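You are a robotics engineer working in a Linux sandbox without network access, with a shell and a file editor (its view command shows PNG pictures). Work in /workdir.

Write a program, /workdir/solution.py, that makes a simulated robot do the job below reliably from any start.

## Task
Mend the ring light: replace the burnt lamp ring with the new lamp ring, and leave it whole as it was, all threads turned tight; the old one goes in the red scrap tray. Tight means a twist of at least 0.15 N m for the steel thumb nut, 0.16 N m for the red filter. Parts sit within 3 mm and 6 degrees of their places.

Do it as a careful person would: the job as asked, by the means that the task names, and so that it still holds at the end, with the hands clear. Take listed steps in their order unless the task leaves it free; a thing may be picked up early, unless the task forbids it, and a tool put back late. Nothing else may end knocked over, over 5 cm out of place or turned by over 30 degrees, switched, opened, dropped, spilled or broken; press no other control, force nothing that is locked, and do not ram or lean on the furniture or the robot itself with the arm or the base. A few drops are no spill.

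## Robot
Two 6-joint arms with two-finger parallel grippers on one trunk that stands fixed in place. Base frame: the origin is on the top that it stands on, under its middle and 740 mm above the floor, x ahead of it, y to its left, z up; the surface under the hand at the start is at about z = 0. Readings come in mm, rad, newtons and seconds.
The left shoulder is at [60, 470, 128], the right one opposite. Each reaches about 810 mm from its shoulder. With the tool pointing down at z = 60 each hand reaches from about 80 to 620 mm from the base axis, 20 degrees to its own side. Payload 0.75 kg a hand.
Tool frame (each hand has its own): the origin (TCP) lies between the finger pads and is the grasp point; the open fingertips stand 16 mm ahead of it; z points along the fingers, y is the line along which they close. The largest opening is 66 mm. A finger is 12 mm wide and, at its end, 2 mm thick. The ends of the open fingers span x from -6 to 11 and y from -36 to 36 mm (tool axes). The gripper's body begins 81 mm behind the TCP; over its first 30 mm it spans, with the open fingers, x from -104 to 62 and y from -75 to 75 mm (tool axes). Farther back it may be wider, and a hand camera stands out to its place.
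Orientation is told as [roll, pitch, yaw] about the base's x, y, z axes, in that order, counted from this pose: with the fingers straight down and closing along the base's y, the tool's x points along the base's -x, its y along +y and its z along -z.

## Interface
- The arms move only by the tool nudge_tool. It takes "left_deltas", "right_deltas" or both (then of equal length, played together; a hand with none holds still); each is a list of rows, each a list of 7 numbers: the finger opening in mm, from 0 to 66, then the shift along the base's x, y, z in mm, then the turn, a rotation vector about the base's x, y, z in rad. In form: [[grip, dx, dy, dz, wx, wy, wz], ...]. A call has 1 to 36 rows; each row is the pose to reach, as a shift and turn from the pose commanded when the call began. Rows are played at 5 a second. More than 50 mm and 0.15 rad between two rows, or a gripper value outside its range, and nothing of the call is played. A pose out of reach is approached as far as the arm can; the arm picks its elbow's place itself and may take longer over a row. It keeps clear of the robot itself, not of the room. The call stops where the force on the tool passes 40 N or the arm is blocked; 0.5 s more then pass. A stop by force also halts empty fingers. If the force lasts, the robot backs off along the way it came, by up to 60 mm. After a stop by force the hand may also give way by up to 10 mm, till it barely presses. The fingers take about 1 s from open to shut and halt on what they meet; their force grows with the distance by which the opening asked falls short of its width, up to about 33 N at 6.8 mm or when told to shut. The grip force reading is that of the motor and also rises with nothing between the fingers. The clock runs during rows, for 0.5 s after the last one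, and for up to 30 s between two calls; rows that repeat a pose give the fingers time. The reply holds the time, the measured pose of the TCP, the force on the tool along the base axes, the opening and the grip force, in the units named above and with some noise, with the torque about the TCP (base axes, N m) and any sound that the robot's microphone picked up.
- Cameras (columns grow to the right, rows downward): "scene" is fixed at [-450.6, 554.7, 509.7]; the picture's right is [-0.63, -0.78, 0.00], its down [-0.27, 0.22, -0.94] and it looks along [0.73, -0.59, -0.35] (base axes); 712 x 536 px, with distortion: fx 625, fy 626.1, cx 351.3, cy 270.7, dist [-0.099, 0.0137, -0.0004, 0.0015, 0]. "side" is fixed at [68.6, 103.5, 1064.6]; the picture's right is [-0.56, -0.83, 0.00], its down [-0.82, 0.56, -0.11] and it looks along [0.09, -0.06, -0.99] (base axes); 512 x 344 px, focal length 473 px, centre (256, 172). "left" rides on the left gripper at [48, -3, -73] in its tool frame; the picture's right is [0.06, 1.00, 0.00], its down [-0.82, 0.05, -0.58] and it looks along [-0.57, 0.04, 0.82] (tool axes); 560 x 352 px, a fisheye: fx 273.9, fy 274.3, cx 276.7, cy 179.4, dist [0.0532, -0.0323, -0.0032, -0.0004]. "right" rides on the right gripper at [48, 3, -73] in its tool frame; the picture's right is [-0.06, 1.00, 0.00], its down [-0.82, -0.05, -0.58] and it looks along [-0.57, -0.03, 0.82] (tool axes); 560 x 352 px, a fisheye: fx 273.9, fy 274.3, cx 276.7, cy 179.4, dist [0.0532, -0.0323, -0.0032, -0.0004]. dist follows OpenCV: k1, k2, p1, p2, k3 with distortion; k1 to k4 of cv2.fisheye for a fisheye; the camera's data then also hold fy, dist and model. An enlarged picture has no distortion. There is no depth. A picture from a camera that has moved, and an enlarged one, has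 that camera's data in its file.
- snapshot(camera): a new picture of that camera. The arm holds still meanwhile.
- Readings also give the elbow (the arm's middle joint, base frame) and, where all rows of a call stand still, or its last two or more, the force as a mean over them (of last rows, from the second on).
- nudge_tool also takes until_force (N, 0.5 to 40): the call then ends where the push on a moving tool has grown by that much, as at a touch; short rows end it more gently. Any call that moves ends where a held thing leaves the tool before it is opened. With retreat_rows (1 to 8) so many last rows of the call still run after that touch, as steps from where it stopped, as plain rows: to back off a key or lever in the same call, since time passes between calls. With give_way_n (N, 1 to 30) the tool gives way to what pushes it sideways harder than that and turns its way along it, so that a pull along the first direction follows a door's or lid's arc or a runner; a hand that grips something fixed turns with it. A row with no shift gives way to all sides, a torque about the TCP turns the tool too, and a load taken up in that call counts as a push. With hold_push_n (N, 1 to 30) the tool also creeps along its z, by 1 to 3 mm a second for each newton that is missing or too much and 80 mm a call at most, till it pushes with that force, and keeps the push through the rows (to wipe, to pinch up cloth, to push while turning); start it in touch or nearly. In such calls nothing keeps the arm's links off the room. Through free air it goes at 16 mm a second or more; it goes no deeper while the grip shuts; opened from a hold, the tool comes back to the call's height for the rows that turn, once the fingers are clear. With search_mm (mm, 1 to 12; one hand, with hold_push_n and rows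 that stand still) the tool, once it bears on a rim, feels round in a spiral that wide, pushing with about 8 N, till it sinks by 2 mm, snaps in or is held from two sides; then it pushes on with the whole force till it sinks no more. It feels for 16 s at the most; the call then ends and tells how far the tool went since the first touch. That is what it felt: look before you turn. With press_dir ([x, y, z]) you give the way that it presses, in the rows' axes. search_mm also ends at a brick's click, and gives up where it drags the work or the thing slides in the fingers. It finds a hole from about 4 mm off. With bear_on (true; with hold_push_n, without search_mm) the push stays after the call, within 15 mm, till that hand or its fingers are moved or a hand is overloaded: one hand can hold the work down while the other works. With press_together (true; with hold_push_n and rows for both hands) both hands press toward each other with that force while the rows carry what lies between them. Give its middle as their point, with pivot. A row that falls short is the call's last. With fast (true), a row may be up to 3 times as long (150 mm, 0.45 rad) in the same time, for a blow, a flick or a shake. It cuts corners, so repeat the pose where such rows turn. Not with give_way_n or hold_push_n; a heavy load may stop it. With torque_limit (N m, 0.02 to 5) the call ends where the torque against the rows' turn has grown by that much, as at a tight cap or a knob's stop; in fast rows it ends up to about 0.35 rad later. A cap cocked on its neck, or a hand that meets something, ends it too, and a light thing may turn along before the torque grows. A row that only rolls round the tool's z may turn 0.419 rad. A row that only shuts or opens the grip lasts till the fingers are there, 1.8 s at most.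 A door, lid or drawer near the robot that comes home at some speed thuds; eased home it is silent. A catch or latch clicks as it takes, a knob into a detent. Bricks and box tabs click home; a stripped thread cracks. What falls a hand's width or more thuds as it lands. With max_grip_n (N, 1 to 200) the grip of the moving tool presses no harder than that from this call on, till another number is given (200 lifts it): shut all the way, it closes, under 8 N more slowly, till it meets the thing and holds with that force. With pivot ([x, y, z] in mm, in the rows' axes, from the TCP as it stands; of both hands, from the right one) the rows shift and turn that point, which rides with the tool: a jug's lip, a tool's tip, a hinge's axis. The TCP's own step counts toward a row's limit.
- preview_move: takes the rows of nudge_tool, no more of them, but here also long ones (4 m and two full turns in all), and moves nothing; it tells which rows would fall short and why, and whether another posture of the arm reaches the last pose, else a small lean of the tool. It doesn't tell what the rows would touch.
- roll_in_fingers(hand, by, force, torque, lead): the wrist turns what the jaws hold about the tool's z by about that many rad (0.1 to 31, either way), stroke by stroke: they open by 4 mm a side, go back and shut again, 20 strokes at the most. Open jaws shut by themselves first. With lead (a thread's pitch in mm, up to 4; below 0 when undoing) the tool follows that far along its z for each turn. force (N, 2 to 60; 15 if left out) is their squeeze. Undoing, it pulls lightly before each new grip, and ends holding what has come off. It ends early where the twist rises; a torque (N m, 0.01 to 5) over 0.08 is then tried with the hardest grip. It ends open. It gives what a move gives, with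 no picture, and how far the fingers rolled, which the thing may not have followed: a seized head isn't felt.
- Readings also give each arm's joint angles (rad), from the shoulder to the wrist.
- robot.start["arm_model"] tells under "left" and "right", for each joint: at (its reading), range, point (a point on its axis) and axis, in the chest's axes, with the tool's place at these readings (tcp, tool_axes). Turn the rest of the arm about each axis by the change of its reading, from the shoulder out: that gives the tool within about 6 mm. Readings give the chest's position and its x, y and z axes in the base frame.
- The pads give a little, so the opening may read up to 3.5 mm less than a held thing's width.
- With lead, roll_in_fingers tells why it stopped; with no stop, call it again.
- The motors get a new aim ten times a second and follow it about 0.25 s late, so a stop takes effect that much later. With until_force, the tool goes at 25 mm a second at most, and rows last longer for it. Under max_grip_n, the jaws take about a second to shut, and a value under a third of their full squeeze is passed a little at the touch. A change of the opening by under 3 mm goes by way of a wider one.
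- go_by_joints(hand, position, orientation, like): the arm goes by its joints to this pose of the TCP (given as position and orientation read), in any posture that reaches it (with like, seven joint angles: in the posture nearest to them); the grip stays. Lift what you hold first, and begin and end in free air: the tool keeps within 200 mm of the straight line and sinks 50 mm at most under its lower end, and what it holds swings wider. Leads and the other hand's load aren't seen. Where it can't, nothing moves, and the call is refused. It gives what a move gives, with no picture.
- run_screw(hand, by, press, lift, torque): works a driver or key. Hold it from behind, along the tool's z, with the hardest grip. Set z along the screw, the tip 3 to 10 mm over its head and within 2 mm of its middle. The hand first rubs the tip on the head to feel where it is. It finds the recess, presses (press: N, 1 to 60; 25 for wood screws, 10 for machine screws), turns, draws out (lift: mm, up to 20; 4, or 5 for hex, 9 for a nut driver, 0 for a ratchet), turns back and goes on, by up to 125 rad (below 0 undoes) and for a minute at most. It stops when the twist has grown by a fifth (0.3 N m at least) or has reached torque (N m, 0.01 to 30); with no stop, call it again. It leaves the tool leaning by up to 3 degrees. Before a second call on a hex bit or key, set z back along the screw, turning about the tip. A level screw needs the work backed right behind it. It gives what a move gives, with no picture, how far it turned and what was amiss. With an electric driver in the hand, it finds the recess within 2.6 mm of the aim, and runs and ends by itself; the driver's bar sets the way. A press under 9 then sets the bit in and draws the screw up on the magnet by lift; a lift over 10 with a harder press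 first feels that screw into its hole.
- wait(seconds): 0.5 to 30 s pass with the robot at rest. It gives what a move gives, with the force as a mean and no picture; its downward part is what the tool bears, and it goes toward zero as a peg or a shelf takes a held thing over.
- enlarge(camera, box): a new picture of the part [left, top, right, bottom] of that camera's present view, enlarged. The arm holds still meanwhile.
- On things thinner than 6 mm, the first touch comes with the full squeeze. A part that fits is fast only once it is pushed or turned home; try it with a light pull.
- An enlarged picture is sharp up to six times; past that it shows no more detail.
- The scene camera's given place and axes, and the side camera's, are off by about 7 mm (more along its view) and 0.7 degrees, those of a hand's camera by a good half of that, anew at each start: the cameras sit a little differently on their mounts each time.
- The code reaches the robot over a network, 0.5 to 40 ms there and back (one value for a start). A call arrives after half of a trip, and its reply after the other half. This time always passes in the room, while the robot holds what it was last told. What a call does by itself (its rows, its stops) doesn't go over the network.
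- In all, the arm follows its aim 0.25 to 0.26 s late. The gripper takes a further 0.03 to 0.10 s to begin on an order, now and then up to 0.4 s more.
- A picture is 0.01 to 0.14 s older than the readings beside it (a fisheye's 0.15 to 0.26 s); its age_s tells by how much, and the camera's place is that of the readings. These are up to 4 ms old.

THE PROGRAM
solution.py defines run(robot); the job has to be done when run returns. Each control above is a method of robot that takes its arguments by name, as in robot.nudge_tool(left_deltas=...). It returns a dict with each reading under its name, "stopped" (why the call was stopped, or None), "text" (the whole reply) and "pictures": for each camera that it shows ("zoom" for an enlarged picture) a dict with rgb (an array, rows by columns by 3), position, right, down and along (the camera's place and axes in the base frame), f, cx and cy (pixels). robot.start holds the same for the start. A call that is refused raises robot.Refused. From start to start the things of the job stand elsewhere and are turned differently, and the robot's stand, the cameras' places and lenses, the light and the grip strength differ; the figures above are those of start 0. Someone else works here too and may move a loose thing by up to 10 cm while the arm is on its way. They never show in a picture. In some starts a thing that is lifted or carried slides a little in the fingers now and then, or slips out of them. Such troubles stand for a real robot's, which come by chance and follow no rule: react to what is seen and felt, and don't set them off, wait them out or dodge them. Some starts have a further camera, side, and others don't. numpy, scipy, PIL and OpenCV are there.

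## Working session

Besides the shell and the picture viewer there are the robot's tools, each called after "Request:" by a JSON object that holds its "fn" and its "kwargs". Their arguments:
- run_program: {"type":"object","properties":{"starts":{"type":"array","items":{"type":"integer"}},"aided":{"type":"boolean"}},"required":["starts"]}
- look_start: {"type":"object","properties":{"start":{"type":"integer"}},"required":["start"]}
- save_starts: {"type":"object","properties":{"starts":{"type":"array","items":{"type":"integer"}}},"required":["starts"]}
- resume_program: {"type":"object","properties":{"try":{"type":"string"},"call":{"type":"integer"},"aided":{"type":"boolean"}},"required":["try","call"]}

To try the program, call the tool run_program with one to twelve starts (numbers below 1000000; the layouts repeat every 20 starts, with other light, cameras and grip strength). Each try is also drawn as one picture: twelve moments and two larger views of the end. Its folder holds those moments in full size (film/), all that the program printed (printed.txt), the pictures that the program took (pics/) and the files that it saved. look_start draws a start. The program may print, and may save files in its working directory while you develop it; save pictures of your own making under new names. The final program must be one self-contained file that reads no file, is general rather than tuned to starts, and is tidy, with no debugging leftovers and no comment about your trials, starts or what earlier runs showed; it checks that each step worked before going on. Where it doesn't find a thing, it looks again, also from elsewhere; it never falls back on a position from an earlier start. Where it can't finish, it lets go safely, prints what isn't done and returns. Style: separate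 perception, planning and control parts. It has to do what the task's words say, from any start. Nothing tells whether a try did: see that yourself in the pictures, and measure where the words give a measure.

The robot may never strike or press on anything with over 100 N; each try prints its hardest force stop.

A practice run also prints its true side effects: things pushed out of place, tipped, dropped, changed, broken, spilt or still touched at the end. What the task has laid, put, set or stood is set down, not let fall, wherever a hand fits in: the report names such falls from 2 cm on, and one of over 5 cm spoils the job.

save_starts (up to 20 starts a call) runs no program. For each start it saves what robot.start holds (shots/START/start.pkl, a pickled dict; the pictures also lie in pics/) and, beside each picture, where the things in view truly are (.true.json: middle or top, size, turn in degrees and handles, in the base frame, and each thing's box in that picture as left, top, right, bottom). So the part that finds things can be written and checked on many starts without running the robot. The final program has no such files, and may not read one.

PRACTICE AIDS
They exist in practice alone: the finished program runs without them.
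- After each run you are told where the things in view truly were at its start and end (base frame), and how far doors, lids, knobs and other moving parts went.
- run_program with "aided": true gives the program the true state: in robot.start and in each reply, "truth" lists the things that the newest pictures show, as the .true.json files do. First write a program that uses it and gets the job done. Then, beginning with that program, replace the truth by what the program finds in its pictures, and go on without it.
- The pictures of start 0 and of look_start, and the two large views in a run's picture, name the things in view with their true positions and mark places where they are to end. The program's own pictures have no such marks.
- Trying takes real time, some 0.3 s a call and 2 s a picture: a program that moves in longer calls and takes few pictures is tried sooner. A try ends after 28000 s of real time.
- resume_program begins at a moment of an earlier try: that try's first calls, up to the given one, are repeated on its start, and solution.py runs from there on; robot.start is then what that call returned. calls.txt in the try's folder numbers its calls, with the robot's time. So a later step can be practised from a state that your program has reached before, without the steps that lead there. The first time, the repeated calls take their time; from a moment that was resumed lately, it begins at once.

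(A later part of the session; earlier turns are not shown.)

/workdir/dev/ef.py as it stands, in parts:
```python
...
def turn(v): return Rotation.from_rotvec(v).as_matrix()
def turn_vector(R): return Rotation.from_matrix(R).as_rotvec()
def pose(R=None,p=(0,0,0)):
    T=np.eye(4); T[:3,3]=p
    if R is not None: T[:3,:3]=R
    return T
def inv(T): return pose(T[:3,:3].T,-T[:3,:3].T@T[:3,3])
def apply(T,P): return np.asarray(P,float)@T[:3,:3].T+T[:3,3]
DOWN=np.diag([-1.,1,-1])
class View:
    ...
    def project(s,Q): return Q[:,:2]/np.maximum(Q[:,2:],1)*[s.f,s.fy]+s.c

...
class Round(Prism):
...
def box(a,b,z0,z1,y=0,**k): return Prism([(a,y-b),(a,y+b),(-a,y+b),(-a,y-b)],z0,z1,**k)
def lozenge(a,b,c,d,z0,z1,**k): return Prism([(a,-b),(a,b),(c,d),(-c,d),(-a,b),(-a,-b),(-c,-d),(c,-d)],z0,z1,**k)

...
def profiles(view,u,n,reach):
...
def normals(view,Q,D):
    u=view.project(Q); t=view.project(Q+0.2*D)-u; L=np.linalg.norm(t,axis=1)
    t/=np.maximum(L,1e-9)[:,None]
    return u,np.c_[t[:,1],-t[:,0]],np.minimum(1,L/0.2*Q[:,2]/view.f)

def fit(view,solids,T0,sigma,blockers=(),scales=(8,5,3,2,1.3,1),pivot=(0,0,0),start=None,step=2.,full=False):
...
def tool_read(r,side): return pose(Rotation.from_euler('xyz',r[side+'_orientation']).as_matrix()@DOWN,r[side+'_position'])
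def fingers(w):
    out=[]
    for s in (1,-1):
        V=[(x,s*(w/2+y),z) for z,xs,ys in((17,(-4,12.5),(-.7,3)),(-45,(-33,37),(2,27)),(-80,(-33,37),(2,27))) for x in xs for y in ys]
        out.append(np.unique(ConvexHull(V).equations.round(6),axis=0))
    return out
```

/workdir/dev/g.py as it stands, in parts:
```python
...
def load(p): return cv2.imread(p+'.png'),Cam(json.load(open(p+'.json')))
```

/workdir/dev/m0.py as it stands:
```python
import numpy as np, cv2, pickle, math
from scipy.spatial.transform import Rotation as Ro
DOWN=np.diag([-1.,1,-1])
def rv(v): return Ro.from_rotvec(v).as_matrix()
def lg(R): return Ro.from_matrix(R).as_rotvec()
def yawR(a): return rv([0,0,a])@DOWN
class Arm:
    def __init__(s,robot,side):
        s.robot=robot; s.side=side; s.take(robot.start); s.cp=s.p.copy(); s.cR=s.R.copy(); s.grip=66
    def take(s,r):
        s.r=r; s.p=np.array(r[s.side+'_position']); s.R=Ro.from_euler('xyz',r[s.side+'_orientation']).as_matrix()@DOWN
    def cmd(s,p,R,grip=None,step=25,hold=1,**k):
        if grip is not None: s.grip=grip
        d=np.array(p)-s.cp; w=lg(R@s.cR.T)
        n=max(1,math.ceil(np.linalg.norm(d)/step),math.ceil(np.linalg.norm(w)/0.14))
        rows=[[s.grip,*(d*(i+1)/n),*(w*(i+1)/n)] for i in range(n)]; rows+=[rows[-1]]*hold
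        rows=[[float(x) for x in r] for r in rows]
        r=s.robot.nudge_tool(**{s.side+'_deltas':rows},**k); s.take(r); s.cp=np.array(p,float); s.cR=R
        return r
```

View /workdir/v/a.png

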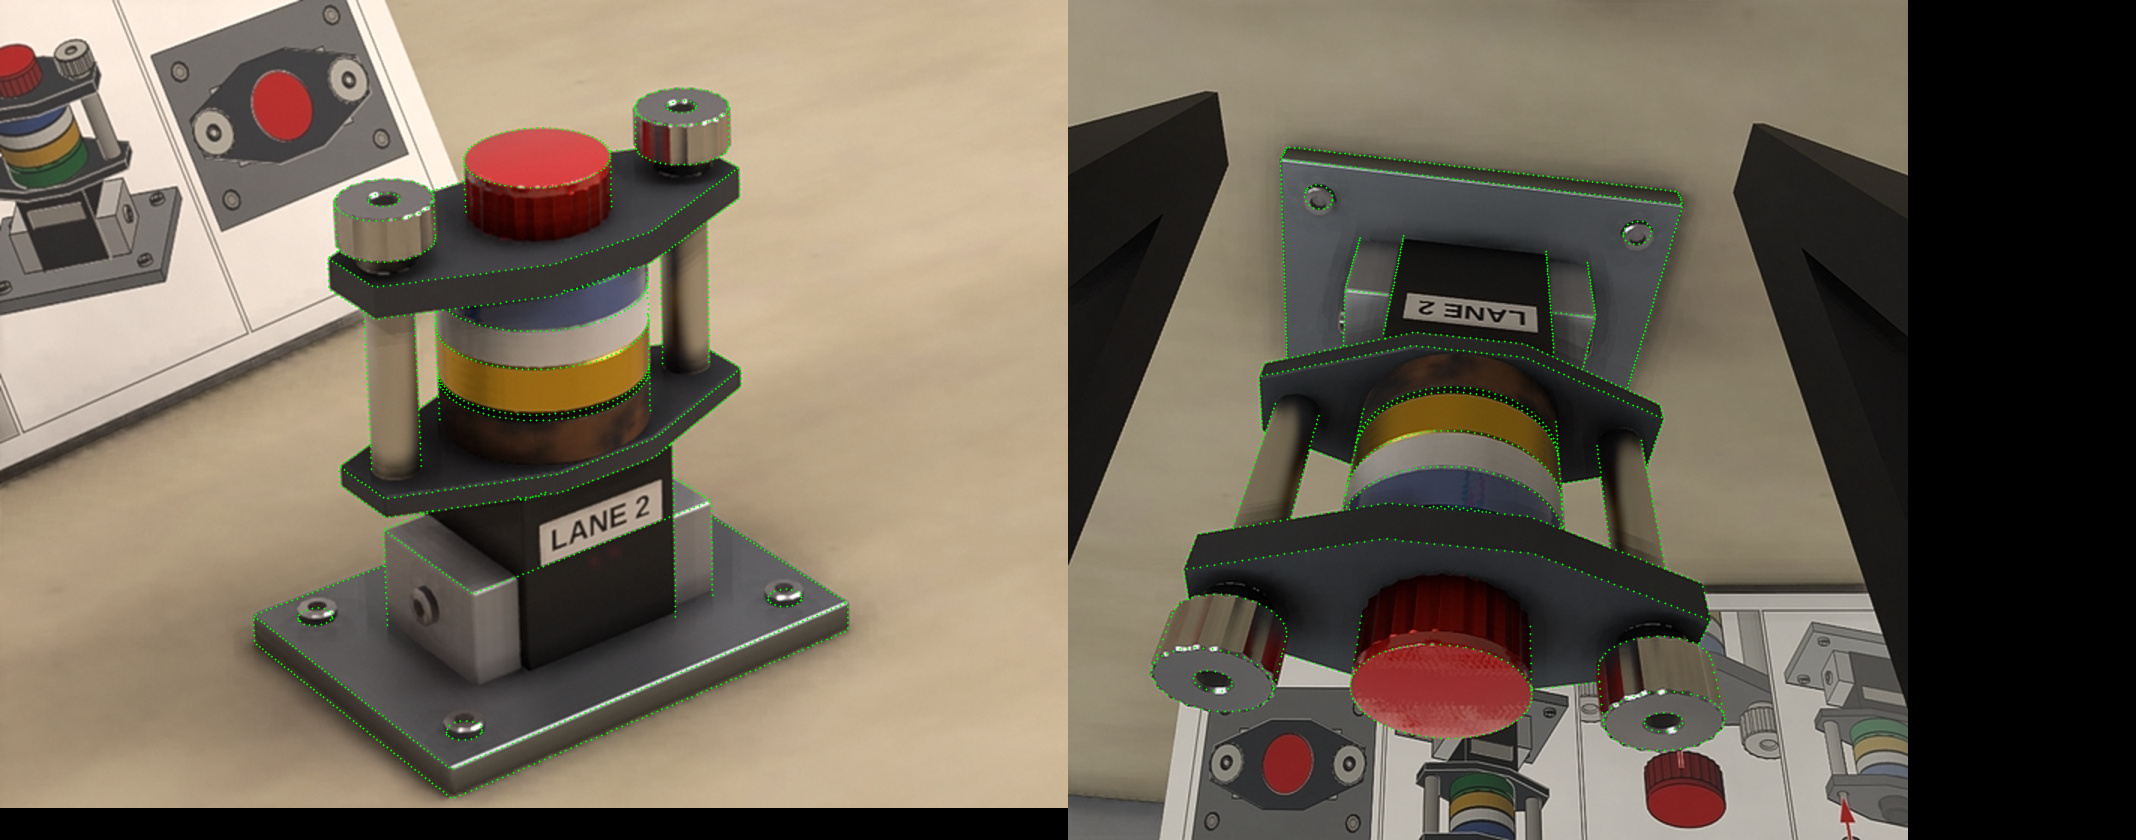

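```bash
cd /workdir; cat >> dev/ef.py <<'E'
def light0():
    S=[box(44.3,59.4,0,8),box(22.1,22.1,7,57,weight=0.5,foot=False),box(19.7,35.6,7,34.6,weight=0.5,foot=False),
       lozenge(26,14,10,52.8,57,62),lozenge(26,14,10,52.9,109,117),
       Round((0,0),25.7,62,74.5,foot=False),Round((0,0),25.7,76,88),Round((0,0),25.7,88,98,foot=False),Round((0,0),25.7,98,108,foot=False),
       Round((0,0),17.35,117,131.1,foot=False)]
    for y in (-43,43): S+=[Round((0,y),5.9,62,109,foot=False),Round((0,y),11.4,122.2,132.6,bore=3.6)]
    for x in(-1,1):
        for y in(-1,1): S.append(Round((x*33.1,y*48.1),4.15,7,8.5,foot=False))
    return S
class Kin:
    def __init__(s,start,side):
        m=start['arm_model'][side]; keep=[0,1,3,4,5,6]
        ch=pose(np.array(start['chest axes']).T,start['chest position'])
        s.q0=np.array(m['at'])[keep]; s.lim=np.array(m['range'])[keep]
        s.pt=apply(ch,np.array(m['point'])[keep]); s.ax=np.array(m['axis'])[keep]@ch[:3,:3].T; s.ax/=np.linalg.norm(s.ax,axis=1)[:,None]
        u,_,vt=np.linalg.svd(np.array(m['tool_axes']).T); s.T0=ch@pose(u@vt,m['tcp'])
    def fk(s,q,full=False):
        T=np.eye(4); A=[];P=[]
        for a,p,d in zip(s.ax,s.pt,q-s.q0):
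            A.append(T[:3,:3]@a);P.append(apply(T,p)); R=turn(a*d); T=T@pose(R,p-R@p)
        T=T@s.T0
        return (T,np.array(A),np.array(P)) if full else T
    def ik(s,T,q):
        q=np.array(q,float)
        for _ in range(8):
            F,A,P=s.fk(q,True); J=np.r_[A.T,np.cross(A,F[:3,3]-P).T]
            q+=np.linalg.solve(J,np.r_[turn_vector(T[:3,:3]@F[:3,:3].T),T[:3,3]-F[:3,3]])
        return q
E
cat > dev/t3.py <<'E'
from ef import *
from scipy.optimize import least_squares
np.set_printoptions(precision=2,suppress=True,linewidth=170)
log=pickle.load(open('fit4.pkl','rb')); st=pickle.load(open('../shots/0/start.pkl','rb'))
K=Kin(st,'left'); W=pose(None,[260,80,0]); S=light0()
Ms=[inv(tool_read(e['r'],'left'))@View(e['pic']).T for e in log]
print(np.std([m[:3,3] for m in Ms],0)); M=pose(Rotation.from_matrix([m[:3,:3] for m in Ms]).mean().as_matrix(),np.mean([m[:3,3] for m in Ms],0)); print(M.round(4).tolist())
O=[]
for e in log:
    v=View(e['pic']); Tt=v.T@inv(M)
    C=pose(turn(np.radians([-3,1.1,2.5]))@Tt[:3,:3],Tt[:3,3]+[-8,-5,-2])@M
    T,sc=fit(v,S,inv(C)@W,[.03,.03,.03,5,5,5],[p@M for p in fingers(66)],pivot=(0,0,100))
    q=K.ik(Tt,np.array(e['r']['left_joint angles'])[[0,1,3,4,5,6]]); qc=K.ik(pose(e['cR'],e['cp']),q)
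    O.append((q,W@inv(T),sc,qc,np.array(e['r']['left_joint angles'])[[0,1,3,4,5,6]]))
def res(x):
    r=[]
    for q,C,sc,qc,_ in O:
        F=K.fk(q+x[:6]); G=C@inv(M@pose(turn(x[6:9]),x[9:12]))
        r.append(np.r_[np.degrees(turn_vector(G[:3,:3]@F[:3,:3].T)),G[:3,3]-F[:3,3]-x[12:15]])
    return np.array(r)
s=least_squares(lambda x:np.r_[(res(x)*[3,3,3,2,2,2]).ravel(),x[:6]/.05,x[6:9]/.01,x[9:12]/4,x[12:]/.01],np.zeros(15))
x=s.x; print(np.degrees(x[:9]),x[9:])
for o,r in zip(O,res(x)): print('%.2f'%o[2],r,np.degrees(o[3]-o[0]))
E
cd dev; time python3 t3.py
```

```text
[0.25 0.35 0.14]
[[0.0604, -0.8164, -0.5744, 47.625], [0.9982, 0.0496, 0.0344, -2.6546], [0.0004, -0.5754, 0.8179, -71.9219], [0.0, 0.0, 0.0, 1.0]]
[ 0.12 -1.2   1.83  2.23 -2.88  2.24  0.22 -0.02 -0.1 ] [-1.25 -1.85  0.7  -0.    0.   -0.  ]
0.76 [ 0.01  0.17  0.05 -0.17  0.76 -0.51] [-0.23  0.81 -1.37  0.24  1.   -0.22]
0.73 [-0.19 -0.06 -0.06  0.02  0.34 -0.03] [-0.29  0.04 -0.15  0.65 -0.33 -0.03]
0.74 [-0.05 -0.22 -0.17 -0.64 -0.15 -0.04] [-0.41 -0.33  0.41  0.94 -1.08  0.14]
0.77 [-0.1   0.11  0.07  0.11 -0.03 -0.14] [-0.37 -0.56 -0.11  0.37 -0.02 -0.57]
0.72 [-0.06  0.08  0.03  0.28 -0.05 -0.19] [ 0.1  -0.45 -0.52 -0.49  0.4  -0.08]
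0.77 [-0.01  0.07  0.02 -0.23  0.46 -0.62] [ 0.42 -0.45  0.4  -0.99 -0.93  0.02]
0.75 [-0.02 -0.21  0.14 -0.54 -0.34 -0.47] [ 0.46 -0.54  0.71 -1.01 -1.49  0.39]
0.71 [ 0.04 -0.22 -0.1  -0.66 -0.17 -0.18] [ 0.3  -1.03  1.43 -0.25 -2.34 -0.09]
0.78 [-0.06  0.02 -0.16 -0.27 -0.21 -0.08] [ 0.46 -0.99  0.47 -0.92 -0.82  0.53]
0.78 [-0.04  0.1   0.07  0.19  0.15 -0.18] [ 0.11 -0.53  0.01  0.13 -0.04  0.15]
0.73 [-0.03  0.06  0.09  0.05  0.1  -0.1 ] [-0.28 -0.51 -0.17  0.82 -0.11 -0.2 ]
0.73 [-0.11 -0.2  -0.17 -0.39  0.29 -0.11] [-0.29 -0.52  0.32  0.83 -1.09 -0.16]
0.76 [-0.03  0.11  0.1   0.07  0.29 -0.04] [-0.22 -0.51 -0.26  0.26  0.2  -0.2 ]
0.74 [-0.03  0.05  0.2   0.35 -0.05 -0.19] [ 0.1  -0.34 -0.46 -0.53  0.28  0.18]
0.74 [-0.21 -0.03 -0.15  0.03  0.37 -0.15] [ 0.48 -0.33 -0.09 -0.94 -0.57  0.19]
0.75 [-0.   -0.14  0.18 -0.1  -0.08 -0.25] [ 0.49 -0.52  0.69 -0.93 -1.66  0.37]
0.70 [ 0.05 -0.19 -0.08 -0.24  0.18 -0.21] [ 0.26 -0.93  1.25 -0.41 -2.23 -0.3 ]
0.75 [-0.11  0.02 -0.14  0.22  0.13 -0.12] [ 0.35 -0.85  0.49 -0.87 -1.    0.7 ]
0.70 [ 0.25 -0.11  0.09  0.01 -0.97  1.9 ] [ 0.17 -1.03  0.4  -0.85 -1.    0.33]
0.74 [-0.08  0.13 -0.01  0.77  0.56 -1.13] [ 0.01  0.38 -0.77  0.25  0.24 -0.09]
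0.74 [ 0.1  -0.24  0.09 -0.39 -1.53  0.3 ] [-0.05 -0.77 -0.17  0.23  0.02 -0.09]
0.75 [ 0.14 -0.23  0.13 -0.66 -2.02 -0.37] [-0.36 -0.42 -0.38  0.31 -0.12 -0.39]
0.70 [-0.22 -0.02 -0.05  0.36 -0.16  1.37] [ 0.49 -0.73  0.19 -0.98 -0.72  0.67]
0.70 [-0.3  -0.21  0.31 -0.36  1.47  0.71] [ 0.42  0.32 -0.35 -0.93 -0.51  0.56]
0.69 [ 0.48 -0.08  0.04 -0.84 -0.7   0.69] [ 0.67 -0.88 -0.48 -0.91 -0.23  0.69]
0.75 [ 0.06  0.07 -0.2  -0.04  0.15 -0.27] [ 0.59  0.33 -0.95 -0.9  -0.51  0.66]
0.74 [ 0.02 -0.01  0.02  0.12 -0.13  0.24] [ 0.47  0.26 -0.8  -0.91 -0.37  0.56]
0.74 [-0.1  -0.03 -0.06  0.03  0.36  0.03] [ 0.36  0.2  -0.57 -0.92 -0.41  0.43]
0.74 [-0.12 -0.03  0.01  0.07  0.24 -0.15] [ 0.37  0.18 -0.39 -0.92 -0.48  0.38]
0.75 [ 0.05 -0.04  0.03 -0.02  0.15 -0.47] [ 0.31  0.23 -0.43 -0.92 -0.49  0.34]
0.75 [ 0.13 -0.04  0.09  0.2  -0.1  -0.07] [ 0.43  0.15 -0.28 -0.93 -0.55  0.45]
0.75 [-0.07 -0.02 -0.02 -0.05  0.22  0.01] [ 0.57  0.01  0.01 -0.92 -0.72  0.6 ]
0.74 [-0.17 -0.01 -0.02  0.24  0.36  0.16] [ 0.53 -0.07  0.11 -0.92 -0.73  0.55]
0.74 [ 0.04 -0.02  0.06  0.22 -0.06  0.11] [ 0.6  -0.16  0.22 -0.92 -0.77  0.61]
0.75 [-0.15 -0.   -0.04  0.05  0.16  0.26] [ 0.63 -0.2  -0.11 -0.92 -0.56  0.64]
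0.75 [ 0.02 -0.01 -0.03  0.11 -0.11  0.06] [ 0.62 -0.22 -0.27 -0.93 -0.51  0.62]
0.75 [-0.11 -0.02 -0.07  0.1   0.18  0.11] [ 0.62 -0.19  0.09 -0.94 -0.89  0.62]
0.75 [-0.04 -0.01 -0.02 -0.16  0.01 -0.14] [ 0.63 -0.17  0.39 -0.92 -0.99  0.64]
0.74 [-0.07 -0.01 -0.04  0.19  0.15  0.15] [ 0.47 -0.54  0.63 -0.94 -1.1   0.48]
0.74 [-0.15 -0.03 -0.05  0.09  0.32  0.13] [ 0.36 -0.88  0.47 -0.94 -1.05  0.37]
0.74 [-0.16 -0.02 -0.04  0.09  0.25  0.1 ] [ 0.49 -0.5  -0.06 -0.94 -0.88  0.49]
0.74 [-0.08  0.   -0.04  0.11  0.14 -0.27] [ 0.61 -0.1  -0.31 -0.94 -0.72  0.61]
real	0m11.380s
user	0m9.466s
sys	0m0.871s
```

```bash
cd /workdir; cat dev/m0.py dev/ef.py > solution.py; cat >> solution.py <<'E'
def run(robot):
    L=Arm(robot,'left'); Rr=Arm(robot,'right'); log=[]
    c=np.array([t['centre'] for t in robot.start['truth'] if t['name']=='red filter'][0]); c[2]=0
    Rr.cmd([300,-400,280],yawR(0))
    K=Kin(robot.start,'left')
    L.cmd(c+[-20,0,200],yawR(0))
    q0=K.ik(pose(L.cR,L.cp),np.array(L.r['left_joint angles'])[[0,1,3,4,5,6]])
    def rec(tag,dq,pic=False):
        e=dict(tag=tag,dq=dq,q0=q0,r={k:v for k,v in L.r.items() if k not in('pictures','text','truth')})
        if pic: e['pic']=robot.enlarge(camera='left',box=[140,0,420,280])['pictures']['zoom']
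        log.append(e)
    def go(dq,hold=0):
        T=K.fk(q0+np.radians(dq)); L.cmd(T[:3,3],T[:3,:3],hold=hold)
    sg=np.array([1,1,-1,1,1,1.])
    for k in range(6): L.take(robot.wait(seconds=1)); rec('w',0*sg)
    for a in np.r_[np.arange(0,2.1,.5),np.arange(1.75,-2.1,-.25),np.arange(-1.75,2.1,.25)]:
        go(a*sg); rec('tri',a*sg,pic=abs(a*2-round(a*2))<.01)
    for k in range(6): L.take(robot.wait(seconds=2)); rec('w',2*sg)
    go(0*sg); rec('st',0*sg)
    for k in range(4): L.take(robot.wait(seconds=.5)); rec('w',0*sg)
    for k in range(3): L.take(robot.wait(seconds=10)); rec('w',0*sg)
    pickle.dump(log,open('log.pkl','wb'))
E
cat > dev/t4.py <<'E'
from ef import *
import glob
np.set_printoptions(precision=2,suppress=True,linewidth=170)
log=pickle.load(open(sorted(glob.glob('../runs/*start0'))[-1]+'/log.pkl','rb')); st=pickle.load(open('../shots/0/start.pkl','rb'))
K=Kin(st,'left'); W=pose(None,[260,80,0]); S=light0()
M=inv(tool_read(st,'left'))@View(st['pictures']['left']).T
for e in log:
    q=K.ik(tool_read(e['r'],'left'),e['q0']); s=''
    if 'pic' in e:
        v=View(e['pic']); Tt=v.T@inv(M)
        C=pose(turn(np.radians([-3,1.1,2.5]))@Tt[:3,:3],Tt[:3,3]+[-8,-6,-2])@M
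        T,sc=fit(v,S,inv(C)@W,[.03,.03,.03,5,5,5],[p@M for p in fingers(66)],pivot=(0,0,100))
        qt=K.ik(W@inv(T)@inv(M@pose(None,[-1.25,-1.85,.7])),q); s=np.degrees(qt-K.ik(Tt,q))
    print(e['tag'],e['r']['t'],e['dq'][0],np.degrees(q-e['q0']),s,e['r']['left_contact_force'])
E
```

```text
(no output)
```

Request:
{"fn": "run_program", "kwargs": {"starts": [0], "aided": true}}

```text
start 0: the program ran to its end; ended at 94 s after 80 calls; force stops 0; side effects: none; picture: runs/005_start0/film.png
truly, at the start (base frame, mm): lamp ring middle [128.0, 112.0, 7.0], turned 10.0 degrees; reflector ring middle [260.0, 80.0, 82.0], turned -90.0 degrees; diffuser ring middle [260.0, 80.0, 93.0], turned -90.0 degrees; polariser ring middle [260.0, 80.0, 103.0], turned -90.0 degrees; lamp clamp middle [260.0, 80.0, 113.0], turned -90.0 degrees; steel thumb nut middle [260.0, 123.0, 125.0], turned -90.0 degrees; steel thumb nut middle [260.0, 37.0, 125.0], turned -90.0 degrees; red filter middle [260.0, 80.0, 124.0], turned -90.0 degrees; burnt lamp ring middle [260.0, 80.0, 69.0], turned -90.0 degrees; red scrap tray top [230.0, -220.0, 4.0], turned -90.0 degrees; ring light leaflet middle [505.0, 198.0, 133.0], turned -80.0 degrees; scrap tray middle [230.0, -220.0, 14.0], turned -90.0 degrees
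truly, at the end (base frame, mm): lamp ring middle [128.0, 112.0, 7.0], turned 10.0 degrees; reflector ring middle [260.0, 80.0, 82.0], turned -90.0 degrees; diffuser ring middle [260.0, 80.0, 93.0], turned -90.0 degrees; polariser ring middle [260.0, 80.0, 103.0], turned -90.0 degrees; lamp clamp middle [260.0, 80.0, 113.0], turned -90.0 degrees; steel thumb nut middle [260.0, 123.0, 125.0], turned -90.0 degrees; steel thumb nut middle [260.0, 37.0, 125.0], turned -90.0 degrees; red filter middle [260.0, 80.0, 124.0], turned -90.0 degrees; burnt lamp ring middle [260.0, 80.0, 69.0], turned -90.0 degrees; red scrap tray top [230.0, -220.0, 4.0], turned -90.0 degrees; ring light leaflet middle [505.0, 198.0, 133.0], turned -80.0 degrees; scrap tray middle [230.0, -220.0, 14.0], turned -90.0 degrees; pen pot middle [600.0, -420.0, 49.0], turned -90.0 degrees
```

```bash
cd /workdir/dev; python3 t4.py
```

```text
w 7.0 0.0 [-0.12 -0.44  0.48 -0.02  0.27 -0.12]  [-1.5, 3.9, -0.1]
w 8.5 0.0 [-0.12 -0.41  0.42 -0.02  0.3  -0.12]  [-1.3, 4.4, -0.5]
w 10.1 0.0 [-0.15 -0.49  0.5   0.03  0.19 -0.15]  [-2.4, 4.1, 0.2]
w 11.6 0.0 [-0.15 -0.44  0.44  0.03  0.21 -0.15]  [-1.2, 3.0, -0.9]
w 13.1 0.0 [-0.09 -0.46  0.46 -0.07  0.15 -0.09]  [-0.3, 2.6, -0.3]
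w 14.6 0.0 [-0.09 -0.44  0.45 -0.07  0.14 -0.09]  [-1.3, 3.1, -0.4]
tri 15.3 0.0 [-0.09 -0.41  0.42 -0.07  0.15 -0.09] [-0.06 -1.12  1.73  2.65 -2.82  2.16] [-2.2, 2.9, 0.0]
tri 16.1 0.5 [ 0.43 -0.12  0.29  0.04  0.16  0.43] [-0.22 -1.38  1.83  2.6  -2.85  2.13] [-2.6, 4.5, -2.2]
tri 16.9 1.0 [ 1.04  0.48 -0.29  0.31  0.83  1.03] [-0.18 -1.35  1.96  2.41 -3.13  2.14] [-1.3, 5.3, -3.0]
tri 17.6 1.5 [ 1.39  0.94 -0.67  1.11  1.2   1.48] [ 0.03 -1.43  2.2   2.1  -3.37  2.34] [-2.2, 5.5, -2.9]
tri 18.4 2.0 [ 2.08  1.6  -1.59  1.45  2.02  2.06] [-0.09 -1.59  2.43  2.14 -3.52  2.23] [-2.3, 6.2, -2.3]
tri 19.1 1.75 [ 2.09  1.62 -1.6   1.45  2.01  2.06]  [-0.3, 0.9, 0.1]
tri 19.9 1.5 [ 1.77  1.61 -1.52  1.31  1.65  1.75] [ 0.42 -1.25  1.92  2.27 -3.04  2.54] [1.0, -3.2, 2.0]
tri 20.6 1.25 [ 1.58  1.63 -1.34  1.1   1.49  1.55]  [2.9, -3.7, 2.9]
tri 21.3 1.0 [ 1.18  1.64 -1.12  0.95  1.33  1.26] [ 0.43 -1.25  1.86  2.32 -3.04  2.56] [2.8, -4.4, 2.8]
tri 22.1 0.75 [ 1.08  1.63 -0.58  0.63  0.79  1.17]  [3.4, -7.0, 2.2]
tri 22.8 0.5 [ 0.8   1.6  -0.54  0.29  0.69  0.9 ] [ 0.2  -1.16  1.8   2.72 -2.92  2.41] [1.6, -3.0, -0.3]
tri 23.6 0.25 [ 0.56  1.06 -0.09  0.15  0.1   0.56]  [3.6, -6.5, 1.9]
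tri 24.3 0.0 [ 0.36  0.89 -0.05 -0.22  0.07  0.36] [ 0.07 -0.97  1.65  2.79 -2.75  2.23] [2.9, -6.4, 1.6]
tri 25.0 -0.25 [ 0.1   0.73  0.17 -0.51 -0.05  0.12]  [2.6, -6.5, 1.9]
tri 25.8 -0.5 [-0.34  0.65  0.08 -0.55  0.03 -0.32] [ 0.19 -0.99  1.7   2.65 -2.75  2.3 ] [2.7, -7.4, 1.4]
tri 26.5 -0.75 [-0.44  0.5   0.28 -0.86 -0.17 -0.42]  [3.0, -8.1, 2.0]
tri 27.2 -1.0 [-0.76 -0.25  1.06 -0.95 -0.95 -0.73] [ 0.15 -0.97  1.54  2.78 -2.64  2.36] [3.2, -6.8, 1.8]
tri 28.0 -1.25 [-0.8  -0.24  1.02 -1.41 -0.88 -0.69]  [3.1, -7.7, 2.5]
tri 28.7 -1.5 [-1.19 -0.93  1.94 -1.78 -1.68 -1.11] [ 0.05 -0.67  1.14  2.98 -2.19  2.25] [3.3, -6.9, 2.2]
tri 29.5 -1.75 [-1.42 -0.99  2.   -1.9  -1.69 -1.34]  [2.2, -5.4, 1.2]
tri 30.2 -2.0 [-1.71 -0.95  1.97 -2.08 -1.74 -1.62] [ 0.06 -1.08  1.65  2.69 -2.75  2.22] [1.7, -3.7, 0.9]
tri 30.9 -1.75 [-1.71 -0.97  1.96 -2.08 -1.71 -1.62]  [2.2, -4.8, 1.0]
tri 31.6 -1.5 [-1.54 -1.03  2.01 -1.98 -1.76 -1.45] [-0.1  -1.11  1.66  2.55 -2.74  2.16] [0.1, -1.7, -1.5]
tri 32.4 -1.25 [-1.26 -0.98  1.73 -1.7  -1.33 -1.2 ]  [-2.1, 2.0, -2.3]
tri 33.1 -1.0 [-1.08 -1.02  1.51 -1.34 -1.13 -0.92] [-0.1  -1.14  1.95  2.31 -2.98  2.16] [-2.4, 2.6, -2.4]
tri 33.9 -0.75 [-0.73 -1.06  1.48 -1.35 -1.06 -0.57]  [-0.2, 2.9, -1.4]
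tri 34.6 -0.5 [-0.61 -1.08  1.24 -0.81 -0.86 -0.48] [-0.14 -1.05  1.79  2.46 -2.93  2.1 ] [-2.3, 4.9, -2.6]
tri 35.4 -0.25 [-0.21 -0.89  0.97 -0.68 -0.52 -0.08]  [-1.8, 4.9, -1.7]
tri 36.1 0.0 [ 0.18 -0.76  1.01 -0.63 -0.54  0.31] [-0.23 -1.2   1.76  2.64 -2.91  2.08] [-2.2, 5.9, -2.4]
tri 37.1 0.25 [ 0.37 -0.44  0.76 -0.31 -0.34  0.38]  [-3.4, 4.7, -1.7]
tri 37.8 0.5 [ 0.5  -0.12  0.41 -0.01  0.02  0.5 ] [-0.14 -1.31  1.93  2.59 -2.97  2.09] [-2.4, 5.5, -2.0]
tri 38.5 0.75 [0.83 0.15 0.25 0.05 0.19 0.83]  [-2.8, 5.4, -1.8]
tri 39.2 1.0 [0.98 0.25 0.14 0.57 0.3  1.08] [ 0.02 -1.26  1.88  2.31 -3.06  2.17] [-2.7, 5.9, -2.6]
tri 40.0 1.25 [ 1.44  0.46 -0.04  0.62  0.47  1.54]  [-2.7, 6.0, -1.9]
tri 40.7 1.5 [ 1.79  0.74 -0.4   0.8   0.87  1.89] [-0.01 -1.33  2.11  2.19 -3.31  2.31] [-2.4, 6.4, -2.9]
tri 41.5 1.75 [ 1.81  1.24 -0.87  1.49  1.25  1.9 ]  [-2.5, 5.1, -2.5]
tri 42.2 2.0 [ 1.99  1.49 -1.18  1.48  1.49  2.08] [ 0.14 -1.48  2.32  2.23 -3.4   2.36] [-2.9, 5.3, -2.9]
w 44.7 2.0 [ 2.02  1.53 -1.29  1.48  1.55  2.11]  [-2.2, 5.9, -1.5]
w 47.3 2.0 [ 2.01  1.56 -1.34  1.48  1.58  2.1 ]  [-1.4, 3.9, -1.8]
w 49.8 2.0 [ 2.02  1.58 -1.39  1.48  1.61  2.1 ]  [-1.6, 3.3, -1.0]
w 52.3 2.0 [ 2.04  1.61 -1.43  1.48  1.62  2.13]  [-1.1, 3.1, -0.9]
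w 54.8 2.0 [ 2.04  1.63 -1.44  1.48  1.61  2.13]  [-1.5, 3.1, -0.3]
w 57.3 2.0 [ 2.05  1.65 -1.47  1.48  1.62  2.14]  [-0.7, 2.5, -0.3]
st 58.0 0.0 [ 0.27  0.54  0.47 -0.18 -0.21  0.27]  [3.7, -5.8, 1.6]
w 59.1 0.0 [ 0.25  0.49  0.56 -0.18 -0.25  0.26]  [3.2, -7.3, 1.0]
w 60.1 0.0 [ 0.2   0.41  0.65 -0.08 -0.35  0.2 ]  [2.6, -6.3, 2.2]
w 61.1 0.0 [ 0.2   0.41  0.64 -0.08 -0.33  0.2 ]  [2.1, -6.0, 2.1]
w 62.1 0.0 [ 0.21  0.38  0.67 -0.08 -0.34  0.21]  [2.8, -6.6, 0.7]
w 72.7 0.0 [ 0.26  0.18  0.69 -0.39 -0.29  0.28]  [-0.5, 0.2, -1.9]
w 83.2 0.0 [ 0.27  0.19  0.39 -0.37 -0.05  0.28]  [-0.1, 0.6, -0.7]
w 93.7 0.0 [ 0.29  0.1   0.48 -0.42 -0.09  0.3 ]  [1.5, -2.9, 0.4]
```

```bash
cd /workdir/dev; cat > t5.py <<'E'
from ef import *
import glob
np.set_printoptions(precision=2,suppress=True,linewidth=170)
log=pickle.load(open(sorted(glob.glob('../runs/*start0'))[-1]+'/log.pkl','rb')); st=pickle.load(open('../shots/0/start.pkl','rb'))
K=Kin(st,'left'); W=pose(None,[260,80,0]); S=light0()
M=inv(tool_read(st,'left'))@View(st['pictures']['left']).T
off=np.radians([0.12,-1.2,1.83,2.23,-2.88,2.24])
for e in log:
    if 'pic' in e:
        v=View(e['pic']); Tt=v.T@inv(M); q=K.ik(Tt,e['q0'])
        F=K.fk(q+off); M2=M@pose(None,[-1.25,-1.85,.7])
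        T,sc=fit(v,S,inv(F@M2)@W,[.03,.03,.03,5,5,5],[p@M for p in fingers(66)],pivot=(0,0,100))
        G=W@inv(T)@inv(M2); Cm=K.fk(e['q0']+np.radians(e['dq']))
        print(e['dq'][0],'%.2f'%sc,'true-read',np.degrees(turn_vector(G[:3,:3]@F[:3,:3].T)),G[:3,3]-F[:3,3],'read-cmd',Tt[:3,3]-Tt[:3,3]*0-Cm[:3,3],'pic-reading',Tt[:3,3]-e['r']['left_position'])
E
python3 t5.py
```

```text
0.0 0.70 true-read [-0.14  0.4   0.1 ] [-0.04 -0.33 -0.05] read-cmd [-0.45  2.5   0.74] pic-reading [-0.25 -0.2  -0.16]
0.5 0.69 true-read [-0.29  0.27  0.23] [1.03 0.77 1.38] read-cmd [1.13 3.28 0.39] pic-reading [ 0.21  0.2  -0.14]
1.0 0.67 true-read [-0.32  0.06  0.22] [1.62 0.42 0.46] read-cmd [1.03 3.23 0.  ] pic-reading [ 0.14  0.02 -0.24]
1.5 0.68 true-read [-0.28 -0.25  0.21] [ 1.09  0.35 -0.18] read-cmd [ 1.03  3.25 -0.04] pic-reading [ 0.04 -0.02  0.11]
2.0 0.67 true-read [-0.36 -0.25  0.23] [ 1.59  1.08 -0.18] read-cmd [0.23 2.32 0.8 ] pic-reading [-0.2  -0.04 -0.05]
1.5 0.67 true-read [-0.11  0.    0.  ] [-2.19 -1.03 -0.06] read-cmd [-1.48 -0.3  -1.01] pic-reading [-0.07 -0.07 -0.26]
1.0 0.67 true-read [-0.18  0.02  0.03] [-2.28 -1.35  0.26] read-cmd [-1.13 -0.8  -3.99] pic-reading [-0.12 -0.31  0.16]
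0.5 0.67 true-read [-0.23  0.43  0.12] [-1.99 -1.18 -0.04] read-cmd [-1.04 -1.26 -8.22] pic-reading [ 0.04  0.05 -0.14]
0.0 0.68 true-read [-0.08  0.58  0.06] [-1.22 -1.11 -0.68] read-cmd [-1.32 -1.67 -6.72] pic-reading [-0.02  0.03 -0.32]
-0.5 0.69 true-read [0.02 0.48 0.  ] [-1.69 -1.09 -0.88] read-cmd [-0.51 -1.42 -6.44] pic-reading [-0.03  0.02 -0.  ]
-1.0 0.70 true-read [-0.07  0.58  0.1 ] [-1.75 -1.37 -0.13] read-cmd [-1.42 -1.1  -6.19] pic-reading [ 0.1   0.25 -0.21]
-1.5 0.73 true-read [0.14 0.9  0.1 ] [-1.49 -1.64 -0.29] read-cmd [-1.48 -0.41 -6.6 ] pic-reading [-0.16  0.   -0.06]
-2.0 0.74 true-read [-0.14  0.44  0.06] [-0.89 -0.83  0.08] read-cmd [-1.41 -1.07 -7.63] pic-reading [0.05 0.27 0.07]
-1.5 0.74 true-read [-0.08  0.31  0.15] [ 0.57 -0.01  0.2 ] read-cmd [ 1.76  1.33 -6.33] pic-reading [ 0.17  0.15 -0.19]
-1.0 0.72 true-read [0.03 0.09 0.15] [ 1.27  0.61 -1.04] read-cmd [ 1.18  2.01 -2.62] pic-reading [ 0.2  -0.04 -0.15]
-0.5 0.71 true-read [-0.04  0.23  0.12] [ 1.23  0.01 -0.92] read-cmd [0.44 2.84 0.34] pic-reading [-0.38  0.09 -0.13]
0.0 0.69 true-read [-0.26  0.32  0.21] [1.24 0.15 0.45] read-cmd [-0.17  2.88  0.53] pic-reading [0.23 0.08 0.13]
0.5 0.69 true-read [-0.24  0.28  0.12] [0.62 0.45 0.36] read-cmd [ 0.88  2.75 -0.28] pic-reading [ 0.26 -0.13 -0.21]
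1.0 0.67 true-read [-0.2   0.    0.05] [ 0.62 -0.13  0.17] read-cmd [ 0.4   3.17 -0.6 ] pic-reading [-0.09  0.16 -0.25]
1.5 0.67 true-read [-0.24 -0.14  0.22] [ 1.16  0.11 -0.52] read-cmd [-0.72  2.44  0.  ] pic-reading [ 0.09 -0.13  0.05]
2.0 0.66 true-read [-0.28 -0.12  0.13] [-0.29  0.23 -0.38] read-cmd [ 1.07  2.39 -0.59] pic-reading [ 0.04  0.02 -0.14]
```

```bash
cd /workdir/dev; cat > t6.py <<'E'
from ef import *
from scipy.optimize import least_squares
np.set_printoptions(precision=2,suppress=True,linewidth=170)
log=pickle.load(open('../runs/004_start0/log.pkl','rb')); st=pickle.load(open('../shots/0/start.pkl','rb'))
M=inv(tool_read(st,'left'))@View(st['pictures']['left']).T; print(M)
M=np.array([[0.0604, -0.8164, -0.5744, 47.625], [0.9982, 0.0496, 0.0344, -2.6546], [0.0004, -0.5754, 0.8179, -71.9219], [0.0, 0.0, 0.0, 1.0]])
M2=M@pose(turn(np.radians([.22,-.02,-.1])),[-1.25,-1.85,.7]); print(M2)
F=[e for e in log if e['tag'] in('f66','f52','f35','f24','f10')]
# segments in tool frame: (x, outward y, z)
seg0={'tip':[(10.5,0,16),(-.5,0,16)],'back':[(-.5,0,16),(-12,1,-20)],'out':[(10.5,1.5,16),(22,14,-20)]}
def pts(g,s,w,t): 
    a,b=np.array(g); P=a+(b-a)*t[:,None]; P[:,1]=s*(w/2+P[:,1]); return P
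t=np.linspace(.12,.88,25)
for s in (1,-1):
  for n,g in seg0.items():
    g=np.array(g,float)
    for reach in (25,12,5,3):
        obs=[]
        for e in F:
            v=View(e['pic']); w=e['r']['left_width']; P=pts(g,s,w,t); Q=apply(inv(M2),P); D=np.tile((Q[-1]-Q[0])/np.linalg.norm(Q[-1]-Q[0]),(len(Q),1))
            u,nn,_=normals(v,Q,D); wh,gr=profiles(v,u,nn,reach); d=wh[np.arange(len(u)),gr.argmax(1)]
            ok=(u>6).all(1)&(u<553).all(1)
            obs.append((v,w,(u+nn*d[:,None])[ok]))
        def res(x):
            r=[]
            for v,w,uv in obs:
                a,b=v.project(apply(inv(M2),pts(g+x.reshape(2,3),s,w,np.array([0,1.])))); d=(b-a)/np.linalg.norm(b-a)
                r+=list((uv-a)@[d[1],-d[0]])
            return np.r_[r,x*.02]
        o=least_squares(res,np.zeros(6),loss='cauchy',f_scale=.5); g=g+o.x.reshape(2,3)
    print(s,n,g.ravel(),np.median(abs(o.fun)))
print([e['r']['left_width'] for e in F])
E
python3 t6.py
```

```text
[[  0.06  -0.82  -0.57  47.34]
 [  1.     0.05   0.03  -2.99]
 [  0.    -0.58   0.82 -72.01]
 [  0.     0.     0.     1.  ]]
[[  0.06  -0.82  -0.57  48.66]
 [  1.     0.05   0.03  -3.97]
 [  0.    -0.57   0.82 -70.29]
 [  0.     0.     0.     1.  ]]
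1 tip [10.44 -0.23 16.44 -0.55 -0.13 16.81] 0.2843065472768821
1 back [ -1.52  -0.16  16.37 -14.57   3.59 -18.78] 0.2574867389060133
1 out [  8.71   1.66  15.7   15.95  17.17 -19.83] 0.10383901469637395
-1 tip [10.5  -0.09 16.72 -0.47 -0.21 16.85] 0.27053602051496917
-1 back [ -1.72  -0.15  16.38 -14.39   3.28 -18.96] 0.2603406601009836
-1 out [  8.55   2.13  15.89  15.68  17.57 -19.63] 0.14172561723240906
[66.1, 51.9, 35.0, 23.7, 10.3]
```

```bash
cd /workdir; cat > dev/h1.py <<'E'
from scipy.optimize import least_squares
class Wire:
    weight=1.; planes=np.array([[0,0,0,1.]])
    def __init__(s,segs): s.segs=np.array(segs,float)
    def edges(s,eye,step):
        P=[];D=[]
        for a,b in s.segs:
            L=np.linalg.norm(b-a); t=np.linspace(.1,.9,max(4,int(2*L/step))); P.append(a+(b-a)*t[:,None]); D.append(np.tile((b-a)/L,(len(t),1)))
        P=np.concatenate(P); return P,np.concatenate(D),np.zeros(len(P),int)
def finger_wire(w):
    G=[[(8.5,-.18,16),(-1.4,-.18,16.1)],[(-1.6,-.15,15.7),(-14.5,3.43,-19.6)],[(8.63,1.9,15.1),(15.8,17.37,-20.4)]]
    return [Wire([[(x,s*(w/2+y),z) for x,y,z in g] for g in G for s in(1,-1)])]
def light(parts):
    S=[box(44.3,59.4,0,8),box(22.1,22.1,7,57,weight=0.5,foot=False),box(19.7,35.6,7,34.6,weight=0.5,foot=False),lozenge(26,14,10,52.8,57,62)]
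    for y in (-43,43): S+=[Round((0,y),5.9,62,109,foot=False)]
    for x in(-1,1):
        for y in(-1,1): S.append(Round((x*33.1,y*48.1),4.15,7,8.5,foot=False))
    if 'clamp' in parts: S.append(lozenge(26,14,10,52.9,109,117))
    for n,a,b in(('burnt',62,74),('gold',76,88),('white',88,98),('blue',98,108)):
        if n in parts: S.append(Round((0,0),25.7,a,b,foot=False))
    if 'filter' in parts: S.append(Round((0,0),17.35,117,131.1,foot=False))
    else: S.append(Round((0,0),12,62,125,weight=0))
    for n,y in(('nutL',43),('nutR',-43)):
        if n in parts: S.append(Round((0,y),11.4,122.2,132.6,bore=3.6))
    return S
def gap(A,B,piv=(0,0,0)):
    E=inv(A)@B; return np.r_[turn_vector(E[:3,:3]),apply(E,piv)-piv]
def bump(x): return pose(turn(x[:3]),x[3:])
def down(p,yaw): return pose(turn([0,0,yaw])@DOWN,p)
LOG=[]; TXT=open('log.txt','w')
np.set_printoptions(precision=2,suppress=True,linewidth=170)
def say(*a): print(*a,file=TXT,flush=True)
class Hand:
    def __init__(s,robot,side,W):
        s.robot=robot; s.side=side; s.K=Kin(robot.start,side); s.W=W; s.take(robot.start)
        s.M0=inv(s.read)@View(robot.start['pictures'][side]).T; s.x=np.zeros(12); s.obs=[]; s.fobs=None; s.corr=np.eye(4); s.grip=66; s.dirs=np.zeros(6)
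    @property
    def M(s): return s.M0@bump(s.x[6:])
    def take(s,r):
        s.r=r; s.read=tool_read(r,s.side); s.q=s.K.ik(s.read,np.array(r[s.side+'_joint angles'])[[0,1,3,4,5,6]]); s.width=r[s.side+'_width']; s.F=np.array(r[s.side+'_contact_force'])
        if r.get('stopped'): say('STOPPED',r['stopped'])
        return r
    @property
    def T(s): return s.corr@s.K.fk(s.q+s.x[:6])
    def shot(s,box=[137,0,417,280]):
        v=View(s.robot.enlarge(camera=s.side,box=box)['pictures']['zoom']); v.q=s.K.ik(v.T@inv(s.M0),s.q); return v
    def solve(s):
        def res(x):
            M=s.M0@bump(x[6:]); r=[x[:6]/.04,x[6:9]/.007,x[9:]/4]
            if s.fobs: r.append(s.fobs[1]@gap(s.fobs[0],inv(M)))
            for q,T,L in s.obs: r.append(L@gap(T,inv(s.K.fk(q+x[:6])@M)@s.W,np.array([0,0,100.])))
            return np.concatenate(r)
        s.x=least_squares(res,s.x,x_scale=np.r_[[.01]*9,1,1,1]).x
    def fingers(s):
        v=s.shot(); T,sc,I=fit(v,finger_wire(s.width),inv(s.M0),[.007]*3+[4]*3,scales=(25,18,12,8,5,3,2,1.3,1,1),pivot=(0,0,0),full=True)
        s.fobs=(T,np.linalg.cholesky(np.linalg.inv(np.linalg.inv(I['H'])+np.diag([.01]*3+[.1]*3)**2)).T); s.solve(); say('fingers',sc,s.x[6:])
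    def look(s,parts,wide=False,block=()):
        v=s.shot(); S=light(parts); bl=[p@s.M for p in list(fingers(s.width))+list(block)]; piv=np.array([0,0,100.])
        F=s.K.fk(v.q+s.x[:6]); T0=inv(F@s.M)@s.W; T=T0
        if wide:
            best=(0,0)
            for k in range(30):
                x=np.random.randn(6)*[.04,.04,.04,7,7,4]*(k>0); R=turn(x[:3])
                c=fit(v,S,T0,[.1,.1,.1,20,20,20],bl,scales=(25,15,8,5,3,2),start=T0@pose(R,piv-R@piv+x[3:]),pivot=piv,step=4)
                if c[1]>best[1]: best=c
            T=best[0]
        T,sc,I=fit(v,S,T0,[.1]*3+[20]*3 if wide else [.008]*3+[3]*3,bl,pivot=piv,start=T,full=True,scales=(3,2,1.3,1) if wide else (10,7,5,3,2,1.3,1))
        s.obs.append((v.q,T,np.linalg.cholesky(np.linalg.inv(np.linalg.inv(I['H'])+np.diag([.004]*3+[1.2]*3)**2)).T)); s.solve()
        s.corr=s.W@inv(T)@inv(s.K.fk(v.q+s.x[:6])@s.M)
        LOG.append(dict(rgb=v.rgb,f=v.f,c=v.c,Tc=v.T,T=T,M=s.M,parts=list(parts),width=s.width,truth=s.r.get('truth')))
        say('look %.2f'%sc,'innov',gap(T0,T,piv)*[57,57,57,1,1,1],'tcp',s.T[:3,3]-s.W[:3,3],'tilt',np.degrees(s.T[:2,2]))
        return v,T
    def rows(s,d,w,step=30,hold=0):
        n=max(1,math.ceil(np.linalg.norm(d)/step),math.ceil(np.linalg.norm(w)/0.14))
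        rows=[[float(x) for x in[s.grip,*(d*(i+1)/n),*(w*(i+1)/n)]] for i in range(n)]; return rows+[rows[-1]]*hold
    def send(s,rows,**k): return s.take(s.robot.nudge_tool(**{s.side+'_deltas':rows},**k))
    def step(s,T,step=30,comp=0.,**k):
        q=s.K.ik(inv(s.corr)@T,s.q+s.x[:6])-s.x[:6]; dq=q-s.q
        band=np.radians([.3,1.4,1.,.45,.6,.3]); small=np.radians([.04,.06,.06,.15,.15,.15])
        want=np.where(abs(dq)>small,np.sign(dq),s.dirs); extra=comp*band*(want-s.dirs)/2; s.dirs=want
        G=s.K.fk(q+extra)
        return s.send(s.rows(G[:3,3]-s.read[:3,3],turn_vector(G[:3,:3]@s.read[:3,:3].T),step),**k)
    def go(s,T,tol=1.,n=6,step=30,**k):
        for i in range(n):
            s.step(T,step,comp=.6,**k); e=s.T[:3,3]-T[:3,3]; a=np.degrees(turn_vector(s.T[:3,:3]@T[:3,:3].T))
            if s.r['stopped'] or (np.linalg.norm(e)<tol and np.linalg.norm(a)<max(.5,tol/2)): break
        say('  go',i+1,e,a,s.F)
    def jaw(s,g,n=5,**k):
        s.grip=g; s.send(s.rows(np.zeros(3),np.zeros(3),hold=n),**k); say('  jaw',g,s.width,s.r[s.side+'_grip_force'])
def truth(r,name): return [(t.get('centre'),t['yaw'],t.get('tilt')) for t in r.get('truth',[]) if t['name']==name]
ALL=['burnt','gold','white','blue','clamp','filter','nutL','nutR']
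def scene(robot,p,half=60):
    P=robot.start['pictures']['scene']; q=np.array(p)-P['position']
    u=P['cx']+P['f']*q@P['right']/(q@P['along']); v=P['cy']+P['f']*q@P['down']/(q@P['along'])
    r=robot.enlarge(camera='scene',box=[int(u-half),int(v-half*.75),int(u+half),int(v+half*.75)]); return r
def short(r): return ' | '.join(l for l in r['text'].split('\n') if not l.startswith(('right_','chest','left_joint','left_elbow','left joints')))
E
cat > dev/e1.py <<'E'
def run(robot):
    c=np.array(truth(robot.start,'red filter')[0][0]); c[2]=0; W=pose(None,c)
    L=Hand(robot,'left',W); R=Hand(robot,'right',W); parts=list(ALL)
    R.go(down([300,-400,280],0),tol=20)
    L.go(down([200,250,200],0),tol=20); L.fingers()
    L.go(down(c+[-40,0,200],0),tol=5); L.look(parts,wide=True)
    L.go(down(c+[0,40,180],-1.57),tol=3); L.look(parts)
    L.go(down(c+[0,0,175],-.6),tol=1); L.look(parts)
    L.jaw(45)
    L.go(down(c+[0,0,155],-.6),tol=.7); L.look(parts)
    L.go(down(c+[0,0,139],-.6),tol=.7,step=5); L.look(parts)
    scene(robot,c+[0,0,130])
    try:
      for k in range(8):
        r=L.take(robot.roll_in_fingers(hand='left',by=-3.1,force=20,lead=-1.0)); say(short(r)); L.look(parts[:5]+parts[6:]); r=scene(robot,c+[0,0,130]); say(truth(r,'red filter'))
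        if L.width<37: break
    finally:
      pickle.dump(LOG,open('log.pkl','wb'))
E
cat > mk.sh <<'E'
cd /workdir; cat dev/ef.py dev/h1.py dev/$1.py > solution.py; python3 -m py_compile solution.py
E
sh mk.sh e1
```

```text
(no output)
```

Request:
{"fn": "run_program", "kwargs": {"starts": [0], "aided": true}}

```text
start 0: the program ran to its end; ended at 52 s after 31 calls; force stops 0; side effects: none; picture: runs/006_start0/film.png
truly, at the start (base frame, mm): lamp ring middle [128.0, 112.0, 7.0], turned 10.0 degrees; reflector ring middle [260.0, 80.0, 82.0], turned -90.0 degrees; diffuser ring middle [260.0, 80.0, 93.0], turned -90.0 degrees; polariser ring middle [260.0, 80.0, 103.0], turned -90.0 degrees; lamp clamp middle [260.0, 80.0, 113.0], turned -90.0 degrees; steel thumb nut middle [260.0, 123.0, 125.0], turned -90.0 degrees; steel thumb nut middle [260.0, 37.0, 125.0], turned -90.0 degrees; red filter middle [260.0, 80.0, 124.0], turned -90.0 degrees; burnt lamp ring middle [260.0, 80.0, 69.0], turned -90.0 degrees; red scrap tray top [230.0, -220.0, 4.0], turned -90.0 degrees; ring light leaflet middle [505.0, 198.0, 133.0], turned -80.0 degrees; scrap tray middle [230.0, -220.0, 14.0], turned -90.0 degrees
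truly, at the end (base frame, mm): lamp ring middle [128.0, 112.0, 7.0], turned 10.0 degrees; reflector ring middle [260.0, 80.0, 82.0], turned -90.0 degrees; diffuser ring middle [260.0, 80.0, 93.0], turned -90.0 degrees; polariser ring middle [260.0, 80.0, 103.0], turned -90.0 degrees; lamp clamp middle [260.0, 80.0, 113.0], turned -90.0 degrees; steel thumb nut middle [260.0, 123.0, 125.0], turned -96.0 degrees; steel thumb nut middle [260.0, 37.0, 125.0], turned -31.0 degrees; red filter middle [260.0, 80.0, 124.0], turned -90.0 degrees; burnt lamp ring middle [260.0, 80.0, 69.0], turned -90.0 degrees; red scrap tray top [230.0, -220.0, 4.0], turned -90.0 degrees; ring light leaflet middle [505.0, 198.0, 133.0], turned -80.0 degrees; scrap tray middle [230.0, -220.0, 14.0], turned -90.0 degrees; pen pot middle [600.0, -420.0, 49.0], turned -90.0 degrees
```

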